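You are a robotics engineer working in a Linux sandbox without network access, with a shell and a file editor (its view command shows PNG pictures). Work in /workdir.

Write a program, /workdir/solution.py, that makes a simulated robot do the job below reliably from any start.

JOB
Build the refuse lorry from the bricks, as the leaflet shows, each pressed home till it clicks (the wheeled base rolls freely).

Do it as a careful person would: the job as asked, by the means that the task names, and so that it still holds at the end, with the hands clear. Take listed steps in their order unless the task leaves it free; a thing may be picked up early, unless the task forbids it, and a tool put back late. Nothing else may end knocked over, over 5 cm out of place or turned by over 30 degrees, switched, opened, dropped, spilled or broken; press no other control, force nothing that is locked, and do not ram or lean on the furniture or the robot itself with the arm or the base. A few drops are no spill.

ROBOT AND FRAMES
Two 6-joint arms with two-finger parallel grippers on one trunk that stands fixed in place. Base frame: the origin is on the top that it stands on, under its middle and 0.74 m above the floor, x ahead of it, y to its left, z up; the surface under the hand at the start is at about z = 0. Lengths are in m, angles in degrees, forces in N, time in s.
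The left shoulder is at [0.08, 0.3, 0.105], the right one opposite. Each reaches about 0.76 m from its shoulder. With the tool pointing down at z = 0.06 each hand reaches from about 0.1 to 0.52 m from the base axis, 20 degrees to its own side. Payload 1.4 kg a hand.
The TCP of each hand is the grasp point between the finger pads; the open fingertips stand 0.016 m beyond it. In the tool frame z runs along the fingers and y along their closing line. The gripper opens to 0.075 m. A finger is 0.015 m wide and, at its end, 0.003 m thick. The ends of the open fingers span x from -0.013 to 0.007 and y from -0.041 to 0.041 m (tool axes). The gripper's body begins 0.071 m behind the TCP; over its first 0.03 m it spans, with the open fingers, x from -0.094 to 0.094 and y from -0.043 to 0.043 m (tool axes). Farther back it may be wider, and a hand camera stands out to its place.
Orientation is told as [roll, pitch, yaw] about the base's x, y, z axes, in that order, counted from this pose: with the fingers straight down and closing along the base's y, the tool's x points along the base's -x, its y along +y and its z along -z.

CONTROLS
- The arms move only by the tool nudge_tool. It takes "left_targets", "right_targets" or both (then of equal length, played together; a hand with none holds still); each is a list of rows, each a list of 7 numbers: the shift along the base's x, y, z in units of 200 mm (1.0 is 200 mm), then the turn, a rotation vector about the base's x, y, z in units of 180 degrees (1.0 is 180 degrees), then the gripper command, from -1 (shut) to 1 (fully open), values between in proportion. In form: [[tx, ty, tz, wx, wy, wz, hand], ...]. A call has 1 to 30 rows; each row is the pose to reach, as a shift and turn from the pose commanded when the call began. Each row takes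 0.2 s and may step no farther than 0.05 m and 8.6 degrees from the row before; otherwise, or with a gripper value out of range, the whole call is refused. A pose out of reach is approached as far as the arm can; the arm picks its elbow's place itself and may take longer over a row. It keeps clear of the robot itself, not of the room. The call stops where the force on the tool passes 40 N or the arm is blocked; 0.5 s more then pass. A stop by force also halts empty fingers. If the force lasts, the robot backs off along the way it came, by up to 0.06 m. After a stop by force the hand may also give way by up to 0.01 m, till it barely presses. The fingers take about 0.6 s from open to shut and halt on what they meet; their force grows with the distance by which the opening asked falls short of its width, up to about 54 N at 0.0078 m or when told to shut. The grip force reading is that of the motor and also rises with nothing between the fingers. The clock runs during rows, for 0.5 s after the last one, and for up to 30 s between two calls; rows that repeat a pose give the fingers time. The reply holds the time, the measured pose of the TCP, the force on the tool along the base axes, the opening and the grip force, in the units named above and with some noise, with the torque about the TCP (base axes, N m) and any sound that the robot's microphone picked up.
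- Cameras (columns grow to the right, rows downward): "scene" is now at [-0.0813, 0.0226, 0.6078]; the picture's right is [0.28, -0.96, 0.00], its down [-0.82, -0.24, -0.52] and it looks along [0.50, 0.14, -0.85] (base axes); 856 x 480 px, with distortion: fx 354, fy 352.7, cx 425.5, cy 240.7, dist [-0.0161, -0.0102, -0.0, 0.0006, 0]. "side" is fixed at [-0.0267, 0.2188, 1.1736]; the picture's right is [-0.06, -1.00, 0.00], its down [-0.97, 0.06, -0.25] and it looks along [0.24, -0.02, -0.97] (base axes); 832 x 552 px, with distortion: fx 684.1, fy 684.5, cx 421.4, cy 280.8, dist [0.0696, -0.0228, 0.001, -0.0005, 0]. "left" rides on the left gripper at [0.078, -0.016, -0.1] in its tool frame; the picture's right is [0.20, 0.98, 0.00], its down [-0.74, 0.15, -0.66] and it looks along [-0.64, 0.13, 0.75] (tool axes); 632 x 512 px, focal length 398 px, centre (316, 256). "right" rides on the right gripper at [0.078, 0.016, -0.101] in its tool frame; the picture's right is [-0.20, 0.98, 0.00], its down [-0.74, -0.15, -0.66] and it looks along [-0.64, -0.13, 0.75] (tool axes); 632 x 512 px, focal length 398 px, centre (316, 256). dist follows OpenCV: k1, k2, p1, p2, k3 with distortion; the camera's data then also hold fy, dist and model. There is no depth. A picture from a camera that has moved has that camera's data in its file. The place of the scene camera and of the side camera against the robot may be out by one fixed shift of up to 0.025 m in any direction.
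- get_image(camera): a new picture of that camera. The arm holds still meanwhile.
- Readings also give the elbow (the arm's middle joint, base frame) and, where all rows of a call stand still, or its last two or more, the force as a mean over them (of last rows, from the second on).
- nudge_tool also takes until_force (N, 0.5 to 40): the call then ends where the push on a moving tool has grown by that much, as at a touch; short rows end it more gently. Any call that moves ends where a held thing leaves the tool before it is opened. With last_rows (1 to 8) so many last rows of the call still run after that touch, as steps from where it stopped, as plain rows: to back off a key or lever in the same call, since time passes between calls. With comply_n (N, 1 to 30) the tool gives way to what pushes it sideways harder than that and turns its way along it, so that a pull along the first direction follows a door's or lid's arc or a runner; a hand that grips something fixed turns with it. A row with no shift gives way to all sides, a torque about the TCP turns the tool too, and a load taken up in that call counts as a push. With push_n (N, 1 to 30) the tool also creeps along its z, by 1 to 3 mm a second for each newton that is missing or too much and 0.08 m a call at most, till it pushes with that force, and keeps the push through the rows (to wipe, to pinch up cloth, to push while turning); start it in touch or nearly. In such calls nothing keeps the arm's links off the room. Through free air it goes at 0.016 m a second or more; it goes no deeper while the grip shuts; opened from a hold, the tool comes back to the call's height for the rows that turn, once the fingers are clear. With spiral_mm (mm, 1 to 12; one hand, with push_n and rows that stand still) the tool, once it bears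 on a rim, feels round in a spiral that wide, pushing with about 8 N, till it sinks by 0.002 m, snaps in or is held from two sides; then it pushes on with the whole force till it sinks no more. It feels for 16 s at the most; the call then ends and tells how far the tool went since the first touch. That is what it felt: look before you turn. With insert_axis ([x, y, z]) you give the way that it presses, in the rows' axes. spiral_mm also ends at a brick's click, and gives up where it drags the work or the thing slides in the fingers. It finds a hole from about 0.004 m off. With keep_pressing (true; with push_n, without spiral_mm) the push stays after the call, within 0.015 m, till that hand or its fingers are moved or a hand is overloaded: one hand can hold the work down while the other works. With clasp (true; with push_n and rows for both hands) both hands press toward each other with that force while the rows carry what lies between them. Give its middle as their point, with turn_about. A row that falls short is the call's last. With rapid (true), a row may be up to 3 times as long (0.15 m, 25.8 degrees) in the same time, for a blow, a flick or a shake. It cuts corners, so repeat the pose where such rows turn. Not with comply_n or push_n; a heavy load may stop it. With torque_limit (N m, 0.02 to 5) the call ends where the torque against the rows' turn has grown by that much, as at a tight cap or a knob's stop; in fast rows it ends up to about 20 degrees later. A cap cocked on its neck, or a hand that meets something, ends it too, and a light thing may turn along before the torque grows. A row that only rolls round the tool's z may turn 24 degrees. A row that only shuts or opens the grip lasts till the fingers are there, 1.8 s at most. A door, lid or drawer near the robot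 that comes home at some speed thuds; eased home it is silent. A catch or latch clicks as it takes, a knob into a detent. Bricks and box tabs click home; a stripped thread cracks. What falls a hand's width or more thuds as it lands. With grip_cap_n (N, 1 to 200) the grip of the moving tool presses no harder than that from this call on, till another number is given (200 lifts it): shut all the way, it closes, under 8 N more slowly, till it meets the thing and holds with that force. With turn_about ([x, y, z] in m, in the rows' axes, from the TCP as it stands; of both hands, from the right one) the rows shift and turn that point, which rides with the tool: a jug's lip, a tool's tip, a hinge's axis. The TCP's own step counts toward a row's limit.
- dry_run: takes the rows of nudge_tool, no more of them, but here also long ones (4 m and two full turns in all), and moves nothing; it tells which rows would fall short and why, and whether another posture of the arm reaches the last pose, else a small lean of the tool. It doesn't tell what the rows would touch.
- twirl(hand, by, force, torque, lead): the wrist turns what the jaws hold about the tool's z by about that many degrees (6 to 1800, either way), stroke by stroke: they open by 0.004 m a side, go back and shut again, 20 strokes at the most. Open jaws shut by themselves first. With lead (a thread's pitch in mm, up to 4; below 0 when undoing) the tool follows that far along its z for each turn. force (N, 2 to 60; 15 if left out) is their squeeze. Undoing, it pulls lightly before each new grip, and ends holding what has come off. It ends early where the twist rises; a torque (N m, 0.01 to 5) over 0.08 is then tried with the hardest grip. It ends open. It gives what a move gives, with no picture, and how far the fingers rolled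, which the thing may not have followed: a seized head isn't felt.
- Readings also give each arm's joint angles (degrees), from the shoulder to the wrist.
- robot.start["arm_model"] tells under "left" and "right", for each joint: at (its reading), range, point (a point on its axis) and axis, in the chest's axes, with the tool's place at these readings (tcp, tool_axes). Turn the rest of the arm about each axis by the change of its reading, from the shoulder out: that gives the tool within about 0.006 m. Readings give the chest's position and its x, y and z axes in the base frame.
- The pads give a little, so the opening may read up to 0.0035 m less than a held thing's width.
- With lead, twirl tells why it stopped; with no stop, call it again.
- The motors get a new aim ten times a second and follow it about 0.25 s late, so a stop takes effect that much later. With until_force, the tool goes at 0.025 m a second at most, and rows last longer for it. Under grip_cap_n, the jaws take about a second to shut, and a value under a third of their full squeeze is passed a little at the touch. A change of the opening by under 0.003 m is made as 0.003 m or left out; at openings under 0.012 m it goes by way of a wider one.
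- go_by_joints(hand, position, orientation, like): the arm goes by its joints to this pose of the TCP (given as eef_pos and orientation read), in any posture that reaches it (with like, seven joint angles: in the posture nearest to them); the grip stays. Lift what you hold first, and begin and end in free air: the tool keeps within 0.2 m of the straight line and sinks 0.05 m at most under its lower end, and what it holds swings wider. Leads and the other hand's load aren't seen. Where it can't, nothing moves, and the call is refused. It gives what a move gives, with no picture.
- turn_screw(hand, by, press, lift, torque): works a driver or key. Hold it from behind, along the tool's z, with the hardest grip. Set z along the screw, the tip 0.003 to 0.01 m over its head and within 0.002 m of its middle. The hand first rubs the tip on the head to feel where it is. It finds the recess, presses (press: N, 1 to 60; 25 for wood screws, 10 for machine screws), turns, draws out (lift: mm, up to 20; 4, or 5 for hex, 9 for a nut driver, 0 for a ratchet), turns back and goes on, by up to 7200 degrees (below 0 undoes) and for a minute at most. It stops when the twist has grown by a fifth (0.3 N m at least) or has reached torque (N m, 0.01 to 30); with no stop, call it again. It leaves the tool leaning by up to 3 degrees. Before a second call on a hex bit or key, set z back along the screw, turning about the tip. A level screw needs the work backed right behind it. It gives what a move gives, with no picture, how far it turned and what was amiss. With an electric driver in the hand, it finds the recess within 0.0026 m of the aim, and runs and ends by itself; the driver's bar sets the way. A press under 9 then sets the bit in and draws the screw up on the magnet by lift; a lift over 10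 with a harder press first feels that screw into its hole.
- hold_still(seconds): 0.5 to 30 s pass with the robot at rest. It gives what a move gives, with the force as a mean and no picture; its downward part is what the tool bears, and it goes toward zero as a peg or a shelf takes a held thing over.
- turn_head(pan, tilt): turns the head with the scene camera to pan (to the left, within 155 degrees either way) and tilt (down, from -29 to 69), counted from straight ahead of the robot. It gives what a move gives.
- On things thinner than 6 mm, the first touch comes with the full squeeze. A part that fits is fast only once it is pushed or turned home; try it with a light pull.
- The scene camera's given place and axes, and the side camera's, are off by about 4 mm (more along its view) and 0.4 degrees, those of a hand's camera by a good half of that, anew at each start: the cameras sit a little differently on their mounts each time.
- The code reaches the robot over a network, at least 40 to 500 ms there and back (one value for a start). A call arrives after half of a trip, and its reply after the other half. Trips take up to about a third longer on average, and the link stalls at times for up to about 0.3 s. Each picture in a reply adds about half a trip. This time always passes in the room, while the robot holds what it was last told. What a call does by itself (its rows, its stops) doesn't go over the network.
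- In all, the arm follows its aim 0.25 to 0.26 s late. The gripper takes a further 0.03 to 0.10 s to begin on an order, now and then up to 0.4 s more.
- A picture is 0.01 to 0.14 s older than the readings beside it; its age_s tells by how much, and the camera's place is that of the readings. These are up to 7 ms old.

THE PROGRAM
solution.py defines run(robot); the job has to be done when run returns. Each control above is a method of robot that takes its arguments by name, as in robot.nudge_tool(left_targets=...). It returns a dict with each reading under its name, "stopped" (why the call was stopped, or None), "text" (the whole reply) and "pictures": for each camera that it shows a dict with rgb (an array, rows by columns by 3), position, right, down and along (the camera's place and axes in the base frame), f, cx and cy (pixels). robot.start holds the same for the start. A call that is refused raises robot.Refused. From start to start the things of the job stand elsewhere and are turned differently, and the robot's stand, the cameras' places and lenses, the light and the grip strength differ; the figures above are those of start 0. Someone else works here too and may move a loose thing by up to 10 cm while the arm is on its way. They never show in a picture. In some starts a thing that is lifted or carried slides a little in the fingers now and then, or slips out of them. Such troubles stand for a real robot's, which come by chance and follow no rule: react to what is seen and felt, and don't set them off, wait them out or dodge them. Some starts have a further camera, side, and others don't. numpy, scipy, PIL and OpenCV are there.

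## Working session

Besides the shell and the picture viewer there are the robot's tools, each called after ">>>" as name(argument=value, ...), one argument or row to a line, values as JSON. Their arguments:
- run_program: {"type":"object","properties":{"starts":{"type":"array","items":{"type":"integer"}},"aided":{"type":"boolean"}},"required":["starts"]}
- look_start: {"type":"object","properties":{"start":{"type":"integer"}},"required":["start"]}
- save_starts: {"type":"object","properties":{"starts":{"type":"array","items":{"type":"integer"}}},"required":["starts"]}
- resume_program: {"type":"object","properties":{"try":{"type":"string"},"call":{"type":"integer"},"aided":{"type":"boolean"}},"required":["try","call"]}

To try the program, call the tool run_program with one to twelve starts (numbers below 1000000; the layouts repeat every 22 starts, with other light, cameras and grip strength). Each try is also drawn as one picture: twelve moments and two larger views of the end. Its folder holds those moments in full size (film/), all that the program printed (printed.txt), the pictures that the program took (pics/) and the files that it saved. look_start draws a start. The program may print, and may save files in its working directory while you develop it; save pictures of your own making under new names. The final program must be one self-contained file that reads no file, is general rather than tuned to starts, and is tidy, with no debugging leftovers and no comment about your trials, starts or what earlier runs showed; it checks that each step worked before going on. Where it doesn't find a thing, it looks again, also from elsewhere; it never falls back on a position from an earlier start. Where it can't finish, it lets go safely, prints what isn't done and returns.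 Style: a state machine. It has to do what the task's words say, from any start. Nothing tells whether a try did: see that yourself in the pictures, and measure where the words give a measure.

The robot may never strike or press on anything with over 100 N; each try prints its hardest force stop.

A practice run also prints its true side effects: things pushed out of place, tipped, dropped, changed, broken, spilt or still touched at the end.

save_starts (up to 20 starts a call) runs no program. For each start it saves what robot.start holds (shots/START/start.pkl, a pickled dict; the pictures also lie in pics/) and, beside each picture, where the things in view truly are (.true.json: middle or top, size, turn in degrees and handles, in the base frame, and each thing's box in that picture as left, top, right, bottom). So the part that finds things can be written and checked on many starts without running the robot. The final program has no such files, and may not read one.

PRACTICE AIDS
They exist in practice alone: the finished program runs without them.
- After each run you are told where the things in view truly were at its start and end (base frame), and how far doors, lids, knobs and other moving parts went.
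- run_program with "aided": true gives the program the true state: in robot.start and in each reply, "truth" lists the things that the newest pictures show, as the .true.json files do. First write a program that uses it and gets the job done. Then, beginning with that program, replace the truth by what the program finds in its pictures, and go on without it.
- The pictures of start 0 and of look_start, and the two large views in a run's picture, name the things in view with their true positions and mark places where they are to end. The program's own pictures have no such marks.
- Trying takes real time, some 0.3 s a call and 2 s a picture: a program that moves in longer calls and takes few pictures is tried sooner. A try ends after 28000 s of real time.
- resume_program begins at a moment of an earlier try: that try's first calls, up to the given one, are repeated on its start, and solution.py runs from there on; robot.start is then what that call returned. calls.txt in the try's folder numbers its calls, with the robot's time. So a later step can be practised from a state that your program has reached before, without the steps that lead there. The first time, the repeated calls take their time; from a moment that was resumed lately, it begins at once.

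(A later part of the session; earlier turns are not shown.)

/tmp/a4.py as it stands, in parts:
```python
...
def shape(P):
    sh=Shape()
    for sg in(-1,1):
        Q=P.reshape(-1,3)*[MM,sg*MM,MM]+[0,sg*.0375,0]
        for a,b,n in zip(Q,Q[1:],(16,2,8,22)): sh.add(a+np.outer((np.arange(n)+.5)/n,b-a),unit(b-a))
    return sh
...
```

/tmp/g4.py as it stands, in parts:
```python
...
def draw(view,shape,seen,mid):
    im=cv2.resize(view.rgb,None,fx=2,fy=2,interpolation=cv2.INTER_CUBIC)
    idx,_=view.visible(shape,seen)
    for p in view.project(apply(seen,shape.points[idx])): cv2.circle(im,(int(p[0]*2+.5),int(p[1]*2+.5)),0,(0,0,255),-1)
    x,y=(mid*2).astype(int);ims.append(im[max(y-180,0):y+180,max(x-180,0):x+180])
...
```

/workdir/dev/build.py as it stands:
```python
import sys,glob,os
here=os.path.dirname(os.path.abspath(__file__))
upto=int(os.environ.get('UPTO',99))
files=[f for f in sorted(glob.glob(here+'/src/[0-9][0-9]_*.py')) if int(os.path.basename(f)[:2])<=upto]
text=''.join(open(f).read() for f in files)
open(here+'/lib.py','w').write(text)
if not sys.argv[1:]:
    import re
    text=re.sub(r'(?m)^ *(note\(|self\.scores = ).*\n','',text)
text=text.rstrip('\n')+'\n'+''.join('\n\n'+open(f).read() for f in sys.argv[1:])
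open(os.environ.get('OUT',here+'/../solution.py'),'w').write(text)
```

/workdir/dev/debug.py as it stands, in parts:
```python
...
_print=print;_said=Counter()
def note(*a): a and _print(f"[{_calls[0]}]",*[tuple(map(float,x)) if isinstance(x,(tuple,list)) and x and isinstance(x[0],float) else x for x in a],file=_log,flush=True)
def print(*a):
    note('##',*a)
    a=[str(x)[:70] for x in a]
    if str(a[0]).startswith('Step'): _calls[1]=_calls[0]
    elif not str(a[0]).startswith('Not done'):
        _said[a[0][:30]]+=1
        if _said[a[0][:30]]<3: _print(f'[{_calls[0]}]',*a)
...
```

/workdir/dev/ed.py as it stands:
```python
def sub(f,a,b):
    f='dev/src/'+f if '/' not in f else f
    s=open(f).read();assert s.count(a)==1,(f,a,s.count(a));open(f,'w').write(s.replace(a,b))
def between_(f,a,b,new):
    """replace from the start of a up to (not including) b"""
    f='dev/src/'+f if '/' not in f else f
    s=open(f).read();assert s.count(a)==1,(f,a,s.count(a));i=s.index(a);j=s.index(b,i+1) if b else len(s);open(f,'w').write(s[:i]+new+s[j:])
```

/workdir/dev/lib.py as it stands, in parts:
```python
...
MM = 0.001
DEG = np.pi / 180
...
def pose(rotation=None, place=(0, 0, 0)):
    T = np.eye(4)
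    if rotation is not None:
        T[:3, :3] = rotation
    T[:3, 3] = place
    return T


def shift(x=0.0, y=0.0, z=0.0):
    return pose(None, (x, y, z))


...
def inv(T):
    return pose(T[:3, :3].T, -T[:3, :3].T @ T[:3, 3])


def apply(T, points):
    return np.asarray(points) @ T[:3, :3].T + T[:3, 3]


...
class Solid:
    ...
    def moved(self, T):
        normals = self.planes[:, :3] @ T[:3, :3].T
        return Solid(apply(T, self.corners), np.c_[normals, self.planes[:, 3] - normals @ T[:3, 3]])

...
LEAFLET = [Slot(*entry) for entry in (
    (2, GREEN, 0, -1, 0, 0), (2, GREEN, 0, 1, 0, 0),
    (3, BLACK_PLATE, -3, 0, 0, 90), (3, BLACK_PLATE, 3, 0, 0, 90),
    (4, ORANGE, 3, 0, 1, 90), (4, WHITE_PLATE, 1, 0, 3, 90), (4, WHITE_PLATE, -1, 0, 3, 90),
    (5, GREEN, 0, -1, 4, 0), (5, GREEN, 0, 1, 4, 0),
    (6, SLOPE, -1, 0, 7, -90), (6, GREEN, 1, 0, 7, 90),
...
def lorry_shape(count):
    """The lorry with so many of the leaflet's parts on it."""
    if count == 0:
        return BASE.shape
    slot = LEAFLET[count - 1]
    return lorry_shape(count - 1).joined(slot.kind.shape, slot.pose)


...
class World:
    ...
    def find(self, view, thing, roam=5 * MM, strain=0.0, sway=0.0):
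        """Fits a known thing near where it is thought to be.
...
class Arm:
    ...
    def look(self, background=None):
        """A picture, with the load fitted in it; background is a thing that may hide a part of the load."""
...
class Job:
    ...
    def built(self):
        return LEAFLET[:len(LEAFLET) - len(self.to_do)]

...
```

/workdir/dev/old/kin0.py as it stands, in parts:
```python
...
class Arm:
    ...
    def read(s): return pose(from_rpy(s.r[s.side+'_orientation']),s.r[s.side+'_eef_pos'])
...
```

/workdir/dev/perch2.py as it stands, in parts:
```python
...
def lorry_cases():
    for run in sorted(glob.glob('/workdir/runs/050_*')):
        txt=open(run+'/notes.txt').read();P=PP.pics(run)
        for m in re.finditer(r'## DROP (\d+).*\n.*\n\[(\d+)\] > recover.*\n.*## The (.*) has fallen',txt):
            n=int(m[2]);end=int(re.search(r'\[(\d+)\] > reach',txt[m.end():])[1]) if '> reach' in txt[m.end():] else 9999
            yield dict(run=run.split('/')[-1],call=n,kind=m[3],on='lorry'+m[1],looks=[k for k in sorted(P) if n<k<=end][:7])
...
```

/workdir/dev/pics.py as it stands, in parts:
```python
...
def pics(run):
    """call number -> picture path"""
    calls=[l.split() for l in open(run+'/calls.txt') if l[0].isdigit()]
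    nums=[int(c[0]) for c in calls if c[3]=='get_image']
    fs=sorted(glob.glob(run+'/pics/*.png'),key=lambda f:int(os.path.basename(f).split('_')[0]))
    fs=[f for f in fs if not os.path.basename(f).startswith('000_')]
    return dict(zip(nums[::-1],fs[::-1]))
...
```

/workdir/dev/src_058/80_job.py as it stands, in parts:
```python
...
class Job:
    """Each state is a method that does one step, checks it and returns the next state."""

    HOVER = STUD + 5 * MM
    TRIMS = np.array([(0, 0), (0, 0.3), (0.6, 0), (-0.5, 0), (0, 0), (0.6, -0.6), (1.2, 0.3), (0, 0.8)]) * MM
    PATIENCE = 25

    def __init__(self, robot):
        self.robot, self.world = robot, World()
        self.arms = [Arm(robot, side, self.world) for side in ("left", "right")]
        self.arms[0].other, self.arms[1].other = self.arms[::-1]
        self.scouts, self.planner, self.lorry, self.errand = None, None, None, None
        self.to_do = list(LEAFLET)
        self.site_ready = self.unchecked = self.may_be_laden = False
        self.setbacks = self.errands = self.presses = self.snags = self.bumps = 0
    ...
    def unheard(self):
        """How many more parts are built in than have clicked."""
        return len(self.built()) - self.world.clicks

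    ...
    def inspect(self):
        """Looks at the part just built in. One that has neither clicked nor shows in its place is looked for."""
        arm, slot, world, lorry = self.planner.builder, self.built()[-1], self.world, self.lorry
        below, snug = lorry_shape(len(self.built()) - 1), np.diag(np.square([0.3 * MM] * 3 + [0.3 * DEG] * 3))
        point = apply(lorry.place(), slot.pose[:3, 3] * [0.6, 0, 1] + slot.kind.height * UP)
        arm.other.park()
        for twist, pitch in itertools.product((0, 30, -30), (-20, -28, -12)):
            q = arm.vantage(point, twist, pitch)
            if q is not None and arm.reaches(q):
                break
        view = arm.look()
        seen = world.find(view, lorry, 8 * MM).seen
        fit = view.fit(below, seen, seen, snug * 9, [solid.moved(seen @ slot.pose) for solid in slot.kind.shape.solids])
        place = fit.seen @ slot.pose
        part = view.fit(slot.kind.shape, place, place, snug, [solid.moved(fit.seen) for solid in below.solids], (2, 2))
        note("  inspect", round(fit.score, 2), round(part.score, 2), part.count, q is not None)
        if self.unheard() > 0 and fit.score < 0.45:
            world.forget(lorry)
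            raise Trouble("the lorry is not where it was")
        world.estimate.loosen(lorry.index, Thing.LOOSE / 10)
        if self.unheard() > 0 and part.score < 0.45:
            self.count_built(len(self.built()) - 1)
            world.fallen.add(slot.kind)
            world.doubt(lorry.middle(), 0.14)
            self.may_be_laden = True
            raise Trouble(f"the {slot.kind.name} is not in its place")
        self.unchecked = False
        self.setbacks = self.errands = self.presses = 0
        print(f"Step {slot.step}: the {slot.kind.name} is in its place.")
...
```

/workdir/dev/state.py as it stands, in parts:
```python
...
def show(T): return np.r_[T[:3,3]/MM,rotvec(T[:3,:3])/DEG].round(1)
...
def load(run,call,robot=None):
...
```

View /workdir/dev/t.png

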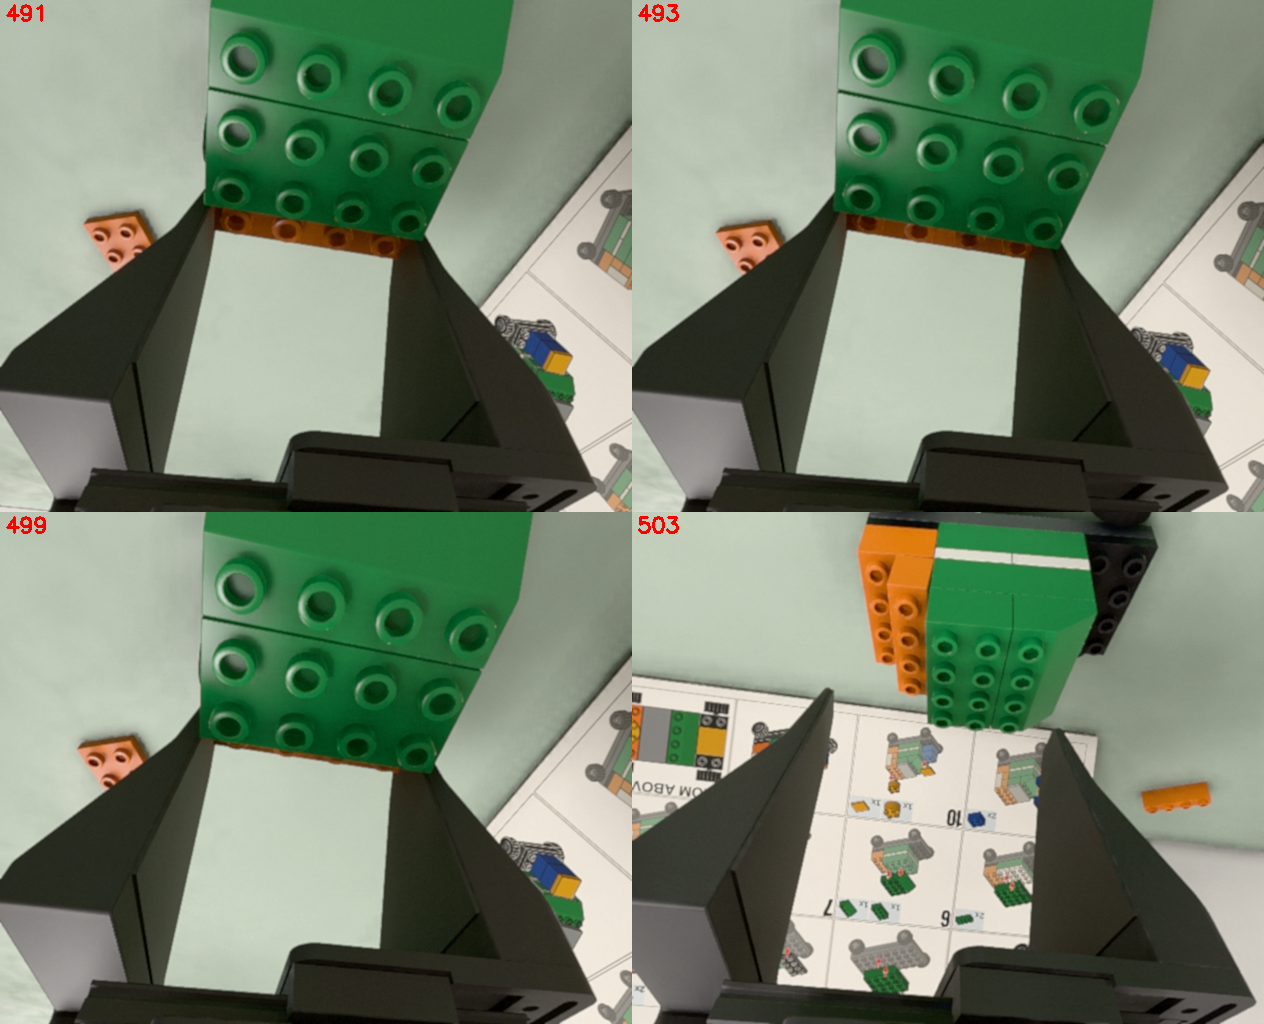

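```bash
cd /workdir; sed -n '/def slide/,/^class /p' dev/src/30_vision.py | head -120; sed -n '/^class Slot/,/^LEAFLET/p' dev/src/20_parts.py; cat dev/state.py
```

```text
    def slide(self, shape, seen, reach, screens=()):
        """Slides a shape across the picture, up to reach pixels, to where it covers most edges."""
        radius = int(min(reach, 180) / 2)
        index, _ = self.visible(shape, seen, screens)
        if len(index) < 25:
            return 0.0, seen
        index = index[np.linspace(0, len(index) - 1, min(300, len(index))).astype(int)]
        points = apply(seen, shape.points[index])
        pixels = self.project(points)
        along = self.project(points + shape.tangents[index] @ seen[:3, :3].T * 1e-4) - pixels
        bins = np.round(np.arctan2(along[:, 0], -along[:, 1]) / (np.pi / 8)).astype(int) % 8
        size = 2 * radius + 1
        votes = np.zeros((size, size), np.float32)
        for b, (u, v) in zip(bins, np.round((pixels - 0.5) / 2).astype(int) + self.MARGIN - radius):
            votes += self.edge_maps[b, v:v + size, u:u + size]
        v, u = np.unravel_index(votes.argmax(), votes.shape)
        middle = pixels.mean(0)
        old, new = unit(self.rays(middle)), unit(self.rays(middle + 2 * np.array([u - radius, v - radius])))
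        return votes.max() / len(index), exp6(np.r_[0, 0, 0, np.cross(old, new)]) @ seen


def behind_studs(points, tops, eye):
    """Which points the studs with these tops hide from the eye."""
    rays = eye - points
    rise = np.maximum(rays[:, 2:], 1e-6)
    low = np.maximum((tops[:, 2] - STUD - points[:, 2:]) / rise, 0)
    high = (tops[:, 2] - points[:, 2:]) / rise
    gap = tops[None, :, :2] - points[:, None, :2]
    nearest = (gap * rays[:, None, :2]).sum(2) / ((rays[:, :2] ** 2).sum(1, keepdims=True) + 1e-12)
    miss = gap - np.clip(nearest, low, np.maximum(high, low))[..., None] * rays[:, None, :2]
    return (((miss ** 2).sum(2) < STUD_OUTER ** 2) & (high * rise > 0.3 * MM)).any(1)
class Slot:
    """A part's place in the lorry: in studs from the middle of the base, in plates above its deck, and its turn."""

    def __init__(self, step, kind, x, y, level, turn):
        self.step, self.kind = step, kind
        self.pose = pose(rz(turn * DEG), (x * PITCH, y * PITCH, DECK + level * PLATE))
        self.camera_side = np.array([-np.sign(x), -float(x == 0), 0])
        self.over_axle = abs(x) >= 3

    def pose_for(self, seat):
        """Of the part's equivalent poses, the one that has the hand's camera over the lorry's middle."""
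        turns = np.arange(0, 2 * np.pi - 0.1, self.kind.period)
        return max((self.pose @ flat(0, 0, turn) for turn in turns),
                   key=lambda T: (T @ inv(seat))[:3, 0] @ self.camera_side)

    def thumb_poses(self):
        """Poses of the shut hand, in the lorry's frame, that bear on the part's rows of studs, the arm's side first."""
        kind, side = self.kind, self.camera_side
        middle = apply(self.pose, (kind.height + STUD * (kind.form != "tile")) * UP)
        if self.over_axle:
            middle[0] = np.sign(middle[0]) * 47 * MM
        elif kind.form == "slope":
            middle += side * 5 * MM
        elif kind.width < 20 * MM:
            middle -= side * 3 * MM
        rows = (-0.5, -1.5, 0.5, 1.5) if kind.length > 3 * PITCH else (-0.5, 0.5)
        points = [middle + np.abs(self.pose[:3, 0]) * row * PITCH for row in rows]
        points[0][1] += side[1] * PITCH / 2
        return [pose(np.c_[side, np.cross(side, UP), -UP], point + TIP * UP) for point in points]

    def open_side(self):
        """The level direction away from the parts that already stand beside this one; nil where none do."""
        body = box_round(apply(self.pose, self.kind.shape.solids[0].corners), np.array([1, 1, -1]) * MM).corners
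        for built in LEAFLET[:LEAFLET.index(self)]:
            corners = apply(built.pose, built.kind.shape.solids[0].corners)
            if (corners.min(0) < body.max(0)).all() and (corners.max(0) > body.min(0)).all():
                return unit((self.pose - built.pose)[:3, 3] * np.abs(self.camera_side))
        return np.zeros(3)


# The cab is at +x and the building arm at -y.
LEAFLET = [Slot(*entry) for entry in (
"""load a saved Job state offline: from state import *; name,j=load('039_start35',637)"""
import sys,os,pickle,gzip;sys.path.insert(0,os.path.dirname(__file__))
import lib;from lib import *
np.set_printoptions(precision=2,suppress=True,linewidth=200)
lib.note=print
def show(T): return np.r_[T[:3,3]/MM,rotvec(T[:3,:3])/DEG].round(1)
lib.show=show
def load(run,call,robot=None):
    fixed=KINDS+LEAFLET+[k.shape for k in KINDS]
    class U(pickle.Unpickler):
        def persistent_load(s,p): return robot if p=='robot' else fixed[p]
        def find_class(s,m,n): return getattr(lib,n) if m in('lorry_mod','solution','__main__') else super().find_class(m,n)
    name,j=U(gzip.open(f'/workdir/runs/{run}/state_{call}.pkl','rb')).load()
    for t in j.world.things+[j.lorry]+([j.errand.thing] if j.errand else []):
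        if not hasattr(t,'lie'): t.lie,t.perched,t.canopy=t.rest,False,0.0
        if not hasattr(t,'hinders'): t.hinders=[]
    j.world.fallen=set(+j.world.fallen) if isinstance(j.world.fallen,Counter) else j.world.fallen
    j.lorry.shape=lorry_shape(len(j.built()));j.planner.lorry=j.lorry
    return name,j
```

```bash
cd /workdir; sed -n '1,/def slide/p' dev/src/30_vision.py | sed -n '/^class Fit/,$p' | tail -n 125; grep -n "def find(" -A28 dev/src/46_world.py
```

```text
    def on_level(self, pixels, z=0.0):
        rays = self.rays(pixels) @ self.camera[:3, :3].T
        return self.camera[:3, 3] + rays * (z - self.camera[2, 3]) / np.minimum(rays[..., 2:], -1e-3)

    def sample(self, image, points, camera=None):
        """The image's values where it shows these points of the room; 0 for points out of view."""
        pixels = self.project(apply(inv(self.camera if camera is None else camera), points))
        inside = (pixels >= 0).all(-1) & (pixels < [self.width - 1, self.last_row]).all(-1)
        pixels = np.round(pixels * inside[..., None]).astype(int)
        return image[pixels[..., 1], pixels[..., 0]] * inside

    def outline(self, points):
        return cv2.convexHull(np.clip(self.project(points), -2000, 2000).round().astype(np.int32))

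    def silhouette(self, points):
        """The mask of the hull of some points in the camera's frame."""
        mask = np.zeros((self.height, self.width), np.uint8)
        return cv2.fillConvexPoly(mask, self.outline(points), 1) > 0

    @cached_property
    def colours(self):
        """A mask for each colour, told by how it differs from the pale green of the table."""
        red, green, blue = cv2.split(np.log(cv2.GaussianBlur(self.smooth, (0, 0), 0.8) - 17))
        traits = [green - (red + blue) / 2, red - blue, red - green, (red + green + blue) / 3]
        samples = np.array([trait[::4, ::4].ravel() for trait in traits])
        samples, usual = samples[:, (samples[0] > 0.04) & (samples[0] < 0.22) & (samples[3] > 4.2)], [0.1, 0, -0.1, 5]
        if samples.shape[1] > 200:
            # Under a green cast the walls are among the samples too; the table is the greener part.
            usual = np.median(samples[:, samples[0] > np.percentile(samples[0], 85) - 0.065], axis=1)
        tint, warmth, redness, light = (trait - np.float32(value) for trait, value in zip(traits, usual))
        warm, cold = warmth > 0.6, (warmth < -0.5) & (warmth < redness - 0.3)
        orange = warm & (redness - 0.1 > 0.24 * warmth)
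        verdant = (tint > 0.25) & ~warm & ~cold
        plain = ((tint < -0.032) | (light < -1.1)) & ~grown(warm | cold | verdant, 2)
        return {"orange": orange, "yellow": warm & ~orange, "blue": cold, "green": verdant, "plain": plain,
                "black": plain & (light < -1.65),
                "table": (tint > -0.05) & (tint < 0.15) & (np.abs(warmth) < 0.3) & (light > -1.1)}

    def shade(self, mask):
        """Dark or pale. Glare can make a black part's top look white, but never its sides and hollows."""
        return "dark" if self.colours["black"][mask].mean() > 0.03 else "pale"

    @cached_property
    def unscreened(self):
        """The mask of what the hand, and what it holds, leave open."""
        hidden = np.zeros((self.height, self.width), bool)
        hidden[self.last_row:] = True
        for solid in self.screens:
            hidden |= self.silhouette(solid.corners)
        return ~grown(hidden, 14)

    def visible(self, shape, seen, screens=()):
        """The samples of a shape that nothing screens, and how many face the camera in all."""
        eye = inv(seen)[:3, 3]
        index = np.arange(len(shape.points))
        for solid in shape.solids:
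            index = index[~solid.hides(shape.points[index], eye, -0.15 * MM)]
        if shape.studs:
            index = index[~behind_studs(shape.points[index], np.array(shape.studs), eye)]
        facing = len(index)
        pixels = self.project(apply(seen, shape.points[index]))
        index = index[(pixels > 3).all(1) & (pixels < [self.width - 4, self.last_row]).all(1)]
        for solid in list(self.screens) + list(screens):
            index = index[~solid.hides(apply(seen, shape.points[index]), np.zeros(3), 1 * MM)]
        return index, facing

    def edges_near(self, shape, index, seen, reach):
        """For each sample: its point, the edge's normal, the way to the nearest edge, and its strength."""
        points = apply(seen, shape.points[index])
        pixels = self.project(points)
        along = unit(self.project(points + shape.tangents[index] @ seen[:3, :3].T * 1e-4) - pixels)
        normals = np.c_[-along[:, 1], along[:, 0]]
        brighter = self.project(points + shape.brighter[index] @ seen[:3, :3].T * 1e-4) - pixels
        sign = np.sign((brighter * normals).sum(1))[:, None]
        steps = np.arange(-reach - 1, reach + 1.01, 0.5)
        grid = (pixels[:, None] + steps[None, :, None] * normals[:, None]).astype(np.float32)
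        profile = cv2.remap(self.smooth, grid[..., 0], grid[..., 1], cv2.INTER_CUBIC, borderMode=cv2.BORDER_REPLICATE)
        profile /= profile.mean(1, keepdims=True)
        change, steps = profile[:, 2:] - profile[:, :-2], steps[1:-1]
        slope = np.where(sign != 0, np.maximum(change.sum(2) * sign / 3 ** 0.5, 0), np.linalg.norm(change, axis=2))
        peaks = (slope[:, 1:-1] >= slope[:, :-2]) & (slope[:, 1:-1] > slope[:, 2:])
        merit = peaks * np.sqrt(slope[:, 1:-1]) * np.exp(-(steps[1:-1] / reach) ** 2)
        best, row = merit.argmax(1) + 1, np.arange(len(index))
        before, top, after = slope[row, best - 1], slope[row, best], slope[row, best + 1]
        strength = (merit.max(1) > 0) * top ** 2 / (top ** 2 + 0.05 ** 2)
        offset = steps[best] + 0.25 * (before - after) / np.minimum(before - 2 * top + after, -1e-6)
        return points, normals, np.where(strength > 0, offset, 0), strength

    def fit(self, shape, seen, expected, spread, screens=(), reaches=(5, 4, 3, 2, 2)):
        """Pulls a shape from a first pose on to the picture's edges, given an expected pose and its covariance."""
        weight = np.linalg.inv(spread)
        for turn, reach in enumerate(reaches):
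            if turn in (0, len(reaches) - 2):
                index, facing = self.visible(shape, seen, screens)
                if len(index) < 25:
                    return Fit(seen)
            points, normals, offset, strength = self.edges_near(shape, index, seen, reach)
            pull = np.c_[normals, -(normals * points[:, :2]).sum(1) / points[:, 2]] * self.focal / points[:, 2:]
            pull = pull @ seen[:3, :3]
            J = np.c_[pull, np.cross(shape.points[index], pull)]
            step, home = np.zeros(6), log6(inv(seen) @ expected)
            for _ in range(3):
                trust = 0.25 * strength / (1 + ((offset - J @ step) / (0.25 * reach)) ** 2)
                information = J.T @ (J * trust[:, None])
                step = np.linalg.solve(information + weight, J.T @ (trust * offset) + weight @ home)
            seen = seen @ exp6(step)
        score = np.mean(strength * np.exp(-((offset - J @ step) / 1.2) ** 2))
        return Fit(seen, information, weight @ (step - home), score, len(index), len(index) / facing)

    @cached_property
    def edge_maps(self):
        """Edge strength in eight directions, at half size and with a blank margin."""
        tone = np.log(self.smooth)
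        gx, gy = cv2.Sobel(tone, -1, 1, 0) / 8, cv2.Sobel(tone, -1, 0, 1) / 8
        xx, xy, yy = (np.einsum("ijk,ijk->ij", a, b) for a, b in ((gx, gx), (gx, gy), (gy, gy)))
        scale = 1 / (xx + yy + 0.04 ** 2)
        cos, sin, total = (xx - yy) * scale, 2 * xy * scale, (xx + yy) * scale
        maps = []
        for a in np.arange(8, dtype=np.float32) * np.float32(np.pi / 4):
            strength = np.maximum(cos * np.cos(a) + sin * np.sin(a) - 0.3 * total, 0) / 0.7
            strength = cv2.dilate(strength, np.ones((3, 3)))
            maps.append(np.pad(cv2.resize(strength, None, fx=0.5, fy=0.5, interpolation=cv2.INTER_AREA), self.MARGIN))
        return np.array(maps, np.float32)

    def slide(self, shape, seen, reach, screens=()):
178:    def find(self, view, thing, roam=5 * MM, strain=0.0, sway=0.0):
179-        """Fits a known thing near where it is thought to be.
180-
181-        Strain allows for an arm that bends under load, and sway for a turn about the thing's length.
182-        """
183-        seen, index, slopes, noise = self.foretell(view, thing)
184-        spread = self.estimate.spread(index, slopes) + noise + freedom(thing.rest, roam)
185-        spread += np.diag(np.square([strain] * 3 + [strain / 0.12] * 3))
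186-        spread[3, 3] += sway ** 2
187-        screens = self.screens(view, thing)
188-        reach = 2 * np.sqrt(np.trace(spread[:3, :3])) * view.focal / seen[2, 3]
189-        count = int(np.sqrt(np.trace(spread[3:, 3:])) / (3 * DEG))
190-        turns = [inv(thing.rest) @ flat(0, 0, i * 5 * DEG) @ thing.rest for i in range(-count, count + 1)]
191-        _, start = max((view.slide(thing.shape, seen @ turn, reach, screens) for turn in turns), key=lambda s: s[0])
192-        return view.fit(thing.shape, start, seen, spread, screens)
193-
194-    def off_by_a_stud(self, view, shape, fit, screens=()):
195-        """Rows of studs look alike: tries the fits one stud away, and goes on while one is better."""
196-        loose = np.diag(np.square([3 * MM] * 3 + [1 * DEG] * 3))
197-        for _ in range(3):
198-            starts = [fit.seen @ shift(x * PITCH, y * PITCH) for x, y in ((1, 0), (-1, 0), (0, 1), (0, -1))]
199-            rival = max((view.fit(shape, start, start, loose, screens, (3, 2)) for start in starts), key=lambda f: f.score)
200-            if rival.score <= fit.score:
201-                break
202-            fit = rival
203-        return fit
204-
205-    def absorb(self, view, thing, fit):
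206-        """Learns from a sight. One that is out of line is put down to the thing having moved, then to the arm."""
```

```bash
cd /workdir; export OMP_NUM_THREADS=1; cat > dev/insp.py <<'E'
import sys;sys.path.insert(0,'/workdir/dev')
from state import *
import lib,glob,pics as PP,draw
from multiprocessing import Pool
cv2.setNumThreads(1);lib.note=lambda *a:None
def variants(view,slot,fit,below):
    place=fit.seen@slot.pose;scr=[s.moved(fit.seen) for s in below.solids];sh=slot.kind.shape
    snug=np.diag(np.square([0.3*MM]*3+[0.3*DEG]*3))
    a=view.fit(sh,place,place,snug,scr,(2,2))
    loose=np.diag(np.square([0.3*MM,0.5*MM,1*MM,2*DEG,1*DEG,0.3*DEG]))
    fs=[view.fit(sh,place@shift(z=h*MM),place@shift(z=h*MM),loose,scr,(3,3,2,2)) for h in (0,1.5,3)]
    b=max(fs,key=lambda f:f.score)
    return round(a.score,2),round(b.score,2),a.count,show(inv(place)@b.seen)
def case(x):
    run,c,f=x
    class R:
        def get_image(s,camera): return {'pictures':{camera:draw.load(f)}}
    name,j=load(run,c,R())
    arm,w,lorry=j.planner.builder,j.world,j.lorry;arm.at_rest=False;arm.pulse=None
    n=len(j.built());slot=j.built()[-1];below=lorry_shape(n-1);snug=np.diag(np.square([0.3*MM]*3+[0.3*DEG]*3))
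    view=arm.look();seen=w.find(view,lorry,8*MM).seen
    fit=view.fit(below,seen,seen,snug*9,[s.moved(seen@slot.pose) for s in slot.kind.shape.solids])
    pos=variants(view,slot,fit,below);neg=None
    if n<20:
        nx=LEAFLET[n];fit2=view.fit(lorry.shape,seen,seen,snug*9,[s.moved(seen@nx.pose) for s in nx.kind.shape.solids])
        neg=variants(view,nx,fit2,lorry.shape)
    return run,c,n,round(fit.score,2),pos,neg
if __name__=='__main__':
    jobs=[]
    for r in sorted(sum((glob.glob('/workdir/runs/'+p) for p in sys.argv[1:]),[])):
        P=PP.pics(r);last=None
        for l in open(r+'/notes.txt'):
            if '> inspect' in l: last=int(l[1:l.index(']')])
            elif '  inspect' in l and int(l[1:l.index(']')]) in P: jobs.append((r.split('/')[-1],last,P[int(l[1:l.index(']')])]))
    with Pool(2) as Q: R=Q.map(case,jobs,4)
    print(len(R))
    for r in sorted(R,key=lambda r:r[4][1])[:8]: print('pos',*r[:5])
    for r in sorted([r for r in R if r[5]],key=lambda r:-r[5][1])[:14]: print('neg',*r[:4],r[5])
    for r in R:
        if r[4][0]<.6: print('low',*r[:5])
E
time python3 dev/insp.py '058_*'
```

```text
225
pos 058_start310 426 10 0.77 (np.float64(0.71), np.float64(0.73), 292, array([ 0.1, -0.2,  0.4, -0.3, -0.1,  0. ]))
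pos 058_start308 572 10 0.81 (np.float64(0.73), np.float64(0.74), 291, array([ 0. , -0.3,  0.2, -0.1, -0. ,  0. ]))
pos 058_start309 683 14 0.79 (np.float64(0.72), np.float64(0.74), 179, array([-0. , -0.2, -0. , -0.4, -0.1,  0. ]))
pos 058_start302 487 10 0.8 (np.float64(0.73), np.float64(0.75), 291, array([ 0. , -0.3,  0.2, -0.1, -0.1,  0. ]))
pos 058_start310 148 2 0.81 (np.float64(0.76), np.float64(0.76), 254, array([-0. ,  0. , -0. , -0.3,  0. , -0. ]))
pos 058_start300 538 10 0.83 (np.float64(0.76), np.float64(0.77), 291, array([ 0.1, -0.3,  0.5, -0.1,  0.3, -0. ]))
pos 058_start302 140 2 0.82 (np.float64(0.77), np.float64(0.77), 254, array([-0. , -0. , -0. , -0.3,  0. , -0. ]))
pos 058_start310 240 4 0.73 (np.float64(0.76), np.float64(0.77), 271, array([-0.1,  0.3,  0.4,  0.6, -0.4,  0.1]))
neg 058_start306 626 14 0.81 (np.float64(0.65), np.float64(0.67), 137, array([ 0. ,  0.2, -0.2, -0.5, -0.1,  0. ]))
neg 058_start311 655 14 0.8 (np.float64(0.49), np.float64(0.66), 138, array([ 0. , -0.6, -1. , -0.2, -0.2,  0. ]))
neg 058_start305 724 14 0.79 (np.float64(0.61), np.float64(0.64), 138, array([ 0.1,  0.5,  1. , -0. ,  0. ,  0. ]))
neg 058_start307 662 14 0.81 (np.float64(0.53), np.float64(0.64), 138, array([ 0. , -0.6, -0.9, -0.3,  0. ,  0. ]))
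neg 058_start304 648 14 0.79 (np.float64(0.43), np.float64(0.57), 138, array([ 0. , -0.6, -1.1, -0.7, -0.1,  0. ]))
neg 058_start300 742 14 0.76 (np.float64(0.39), np.float64(0.56), 138, array([ 0. , -0.7, -1.1, -0.4, -0.1,  0. ]))
neg 058_start301 676 14 0.8 (np.float64(0.44), np.float64(0.55), 138, array([ 0. , -0.5, -0.7, -0. , -0.1,  0. ]))
neg 058_start308 730 14 0.76 (np.float64(0.44), np.float64(0.54), 138, array([ 0. , -0.4, -0.9, -0.5, -0.1,  0. ]))
neg 058_start303 641 14 0.8 (np.float64(0.47), np.float64(0.53), 138, array([ 0. , -0.4, -0.9, -0.9,  0.1, -0. ]))
neg 058_start309 683 14 0.79 (np.float64(0.52), np.float64(0.52), 138, array([ 0. , -0.3, -0.6,  0. , -0.1,  0. ]))
neg 058_start306 862 18 0.79 (np.float64(0.16), np.float64(0.43), 67, array([ 0. , -0.3,  1.4,  0.2, -0. ,  0. ]))
neg 058_start306 549 12 0.84 (np.float64(0.27), np.float64(0.39), 162, array([ 0. ,  0.3,  3. , -2.2, -0. ,  0.1]))
neg 058_start305 885 18 0.75 (np.float64(0.13), np.float64(0.38), 61, array([-0.1, -0. ,  1. , -0.3, -0.2,  0. ]))
neg 058_start301 852 18 0.76 (np.float64(0.11), np.float64(0.36), 63, array([-0. , -0.2,  1.2,  0.3, -0.1,  0. ]))
low 058_start310 501 12 0.72 (np.float64(0.42), np.float64(0.79), 164, array([ 0. , -0.2,  0.3,  2.5,  0. ,  0. ]))
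real	0m25.328s
user	0m48.671s
sys	0m0.936s
```

```bash
cd /workdir; cat > /tmp/e.py <<'E'
import sys;sys.path.insert(0,'/workdir/dev')
from ed import *
between_('80_job.py',"        below, snug = lorry_shape(len(self.built()) - 1)","        point = apply(lorry.place(), slot.pose[:3, 3] * [0.6","        below = lorry_shape(len(self.built()) - 1)\n")
between_('80_job.py',"        fit = view.fit(below, seen, seen, snug * 9","        note(\"  inspect\"","""        fit = view.fit(below, seen, seen, self.STANDING, [solid.moved(seen @ slot.pose) for solid in slot.kind.shape.solids])
        screens = [solid.moved(fit.seen) for solid in below.solids]
        part = max((view.fit(slot.kind.shape, place, place, self.ON_STUDS, screens, (3, 3, 2, 2))
                    for place in (fit.seen @ slot.pose @ shift(z=proud * MM) for proud in (0, 1.5, 3))),
                   key=lambda found: found.score)
""")
sub('80_job.py',"if self.unheard() > 0 and part.score < 0.45:","if self.unheard() > 0 and part.score < 0.75 * fit.score:")
sub('80_job.py',"    PATIENCE = 25\n","""    STANDING = np.diag(np.square([0.9 * MM] * 3 + [0.9 * DEG] * 3))
    ON_STUDS = np.diag(np.square([0.3 * MM, 0.5 * MM, 1 * MM, 2 * DEG, 1 * DEG, 0.3 * DEG]))
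    PATIENCE = 25
""")
E
python3 /tmp/e.py; cat > /tmp/res.py <<'E'
RESUME=('058_start310',501)
_go0=_go
def _go(j,name):
    j.reach=lambda:None
    _go0(j,name)
    _print(open('notes.txt').read()[-1200:])
E
python3 dev/build.py dev/debug.py /tmp/res.py; export OMP_NUM_THREADS=1; python3 dev/insp.py '049_*' | grep -v neg
```

```text
236
pos 049_start137 463 10 0.42 (np.float64(0.21), np.float64(0.24), 291, array([ 0. , -0. ,  1.2,  0.2,  0.4,  0. ]))
pos 049_start125 512 10 0.78 (np.float64(0.69), np.float64(0.7), 291, array([ 0. , -0.2,  0.2, -0.2, -0. , -0. ]))
pos 049_start142 564 10 0.82 (np.float64(0.72), np.float64(0.74), 291, array([ 0. , -0.4,  0.2, -0.1, -0.2, -0.1]))
pos 049_start142 750 14 0.75 (np.float64(0.73), np.float64(0.74), 179, array([-0. , -0.1,  0. , -0.1, -0.1,  0. ]))
pos 049_start142 783 15 0.75 (np.float64(0.66), np.float64(0.74), 137, array([-0.2, -0.1,  1. ,  0.9, -0.4,  0. ]))
pos 049_start144 602 12 0.77 (np.float64(0.73), np.float64(0.74), 101, array([-0. , -0. , -0. ,  0.3,  0.1,  0. ]))
pos 049_start125 171 3 0.77 (np.float64(0.75), np.float64(0.75), 265, array([ 0. , -0.3, -0.1, -0.2, -0.2, -0. ]))
pos 049_start129 531 10 0.79 (np.float64(0.73), np.float64(0.75), 282, array([ 0. , -0.1,  0.4, -0.1,  0.3,  0.1]))
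low 049_start137 463 10 0.42 (np.float64(0.21), np.float64(0.24), 291, array([ 0. , -0. ,  1.2,  0.2,  0.4,  0. ]))
```

>>> resume_program(
  try="058_start310",
  call=501,
)

```text
start 310: the program ran to its end; ended at 918 s after 12 calls; force stops 2, the hardest at 40 N; side effects: none; picture: runs/059_start310/film.png
truly, at the start (base frame, m): dark grey wheeled base middle [0.397, 0.287, 0.018], turned 26.0 degrees; green two-by-four brick middle [0.421, 0.443, 0.012], turned -129.0 degrees; green two-by-four brick middle [0.197, 0.075, 0.012], turned -141.0 degrees; black two-by-four building plate middle [0.313, -0.247, 0.005], turned -27.0 degrees; black two-by-four building plate middle [0.22, -0.031, 0.005], turned 110.0 degrees; orange two-by-four brick middle [0.448, 0.048, 0.012], turned -118.0 degrees; white two-by-four building plate middle [0.154, 0.594, 0.005], turned -69.0 degrees; white two-by-four building plate middle [0.288, 0.623, 0.005], turned 170.0 degrees; green two-by-four brick middle [0.427, 0.581, 0.012], turned 167.0 degrees; green two-by-four brick middle [0.129, 0.674, 0.012], turned 168.0 degrees; green two-by-four sloped brick middle [0.389, 0.163, 0.012], turned 105.0 degrees; green two-by-four brick middle [0.057, -0.093, 0.012], turned -72.0 degrees; orange one-by-four brick middle [0.298, 0.471, 0.012], turned -141.0 degrees; orange one-by-four brick middle [0.601, 0.555, 0.012], turned -51.0 degrees; white one-by-four window frame middle [0.422, 0.753, 0.021], turned -137.0 degrees; grey two-by-four building tile middle [0.449, 0.661, 0.003], turned -81.0 degrees
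truly, at the end (base frame, m): dark grey wheeled base middle [0.374, 0.303, 0.018], turned 96.0 degrees; green two-by-four brick middle [0.358, 0.302, 0.044], turned 96.0 degrees; green two-by-four brick middle [0.39, 0.305, 0.044], turned -84.0 degrees; black two-by-four building plate middle [0.379, 0.256, 0.037], turned 6.0 degrees; black two-by-four building plate middle [0.369, 0.351, 0.037], turned 6.0 degrees; orange two-by-four brick middle [0.379, 0.256, 0.05], turned -174.0 degrees; white two-by-four building plate middle [0.372, 0.319, 0.057], turned 6.0 degrees; white two-by-four building plate middle [0.376, 0.288, 0.057], turned 6.0 degrees; green two-by-four brick middle [0.39, 0.305, 0.069], turned 96.0 degrees; green two-by-four brick middle [0.358, 0.302, 0.069], turned 96.0 degrees; green two-by-four sloped brick middle [0.372, 0.319, 0.089], turned 96.0 degrees; green two-by-four brick middle [0.376, 0.287, 0.089], turned -174.0 degrees; orange one-by-four brick middle [0.378, 0.264, 0.069], turned 6.0 degrees; orange one-by-four brick middle [0.601, 0.555, 0.012], turned -51.0 degrees; white one-by-four window frame middle [0.422, 0.753, 0.021], turned -137.0 degrees; grey two-by-four building tile middle [0.449, 0.661, 0.003], turned -81.0 degrees
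placed 12 clicks 12 calls 513 cpu 1
[501] > inspect 1
[501] save failed AttributeError("Can't get local object '_go.<locals>.<lambda>'")
[503]   inspect 0.73 0.8 172 True
[503] ## Step 7: the orange 1x4 brick is in its place.
[503] > decide 1
[503] > tamp 1
[507]   tamp [43. -8. 97.] [ 0.8 -0.  -6.3  0.1  0.2 -0.1] (0.72, 0.51) 1
[509]    nudge_tool ['heard: click']
[509]   lean 24 12 [ 0.1  0.7 24.3] [-0.08 -0.66  0.25 -0.33 -0.27 -0.03]
[509]   sank 3.4
[510]   lean 32 12 [-2.   0.5 29.8] [-0.07  0.05  0.58 -0.32 -0.34 -0.03]
[510]   sank 8.2
[511]   lean 34 12 [-0.4 -0.3 31.6] [-0.24  0.21  0.42 -0.24 -0.37  0.04]
[511]   sank 8.4
[511]   tamped [-1.  -1.9  8.3  2.8  0.9  0.1] 0
[513] > decide 1
[513] > choose_part 1
[513] ## Not done: step 7, orange 1x4 brick.
[513] ## Not done: step 7, window frame.
[513] ## Not done: step 8, grey tile.
[513] ## Not done: step 8, orange plate.
[513] ## Not done: step 9, blue 2x2 brick.
[513] ## Not done: step 9, blue 2x2 brick.
[513] ## Not done: step 10, yellow tile.
[513] ## Not done: step 10, yellow round brick.
```

```bash
cd /workdir; python3 dev/build.py dev/debug.py; rm -rf dev/src_060; cp -r dev/src dev/src_060
```

```text
(no output)
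```

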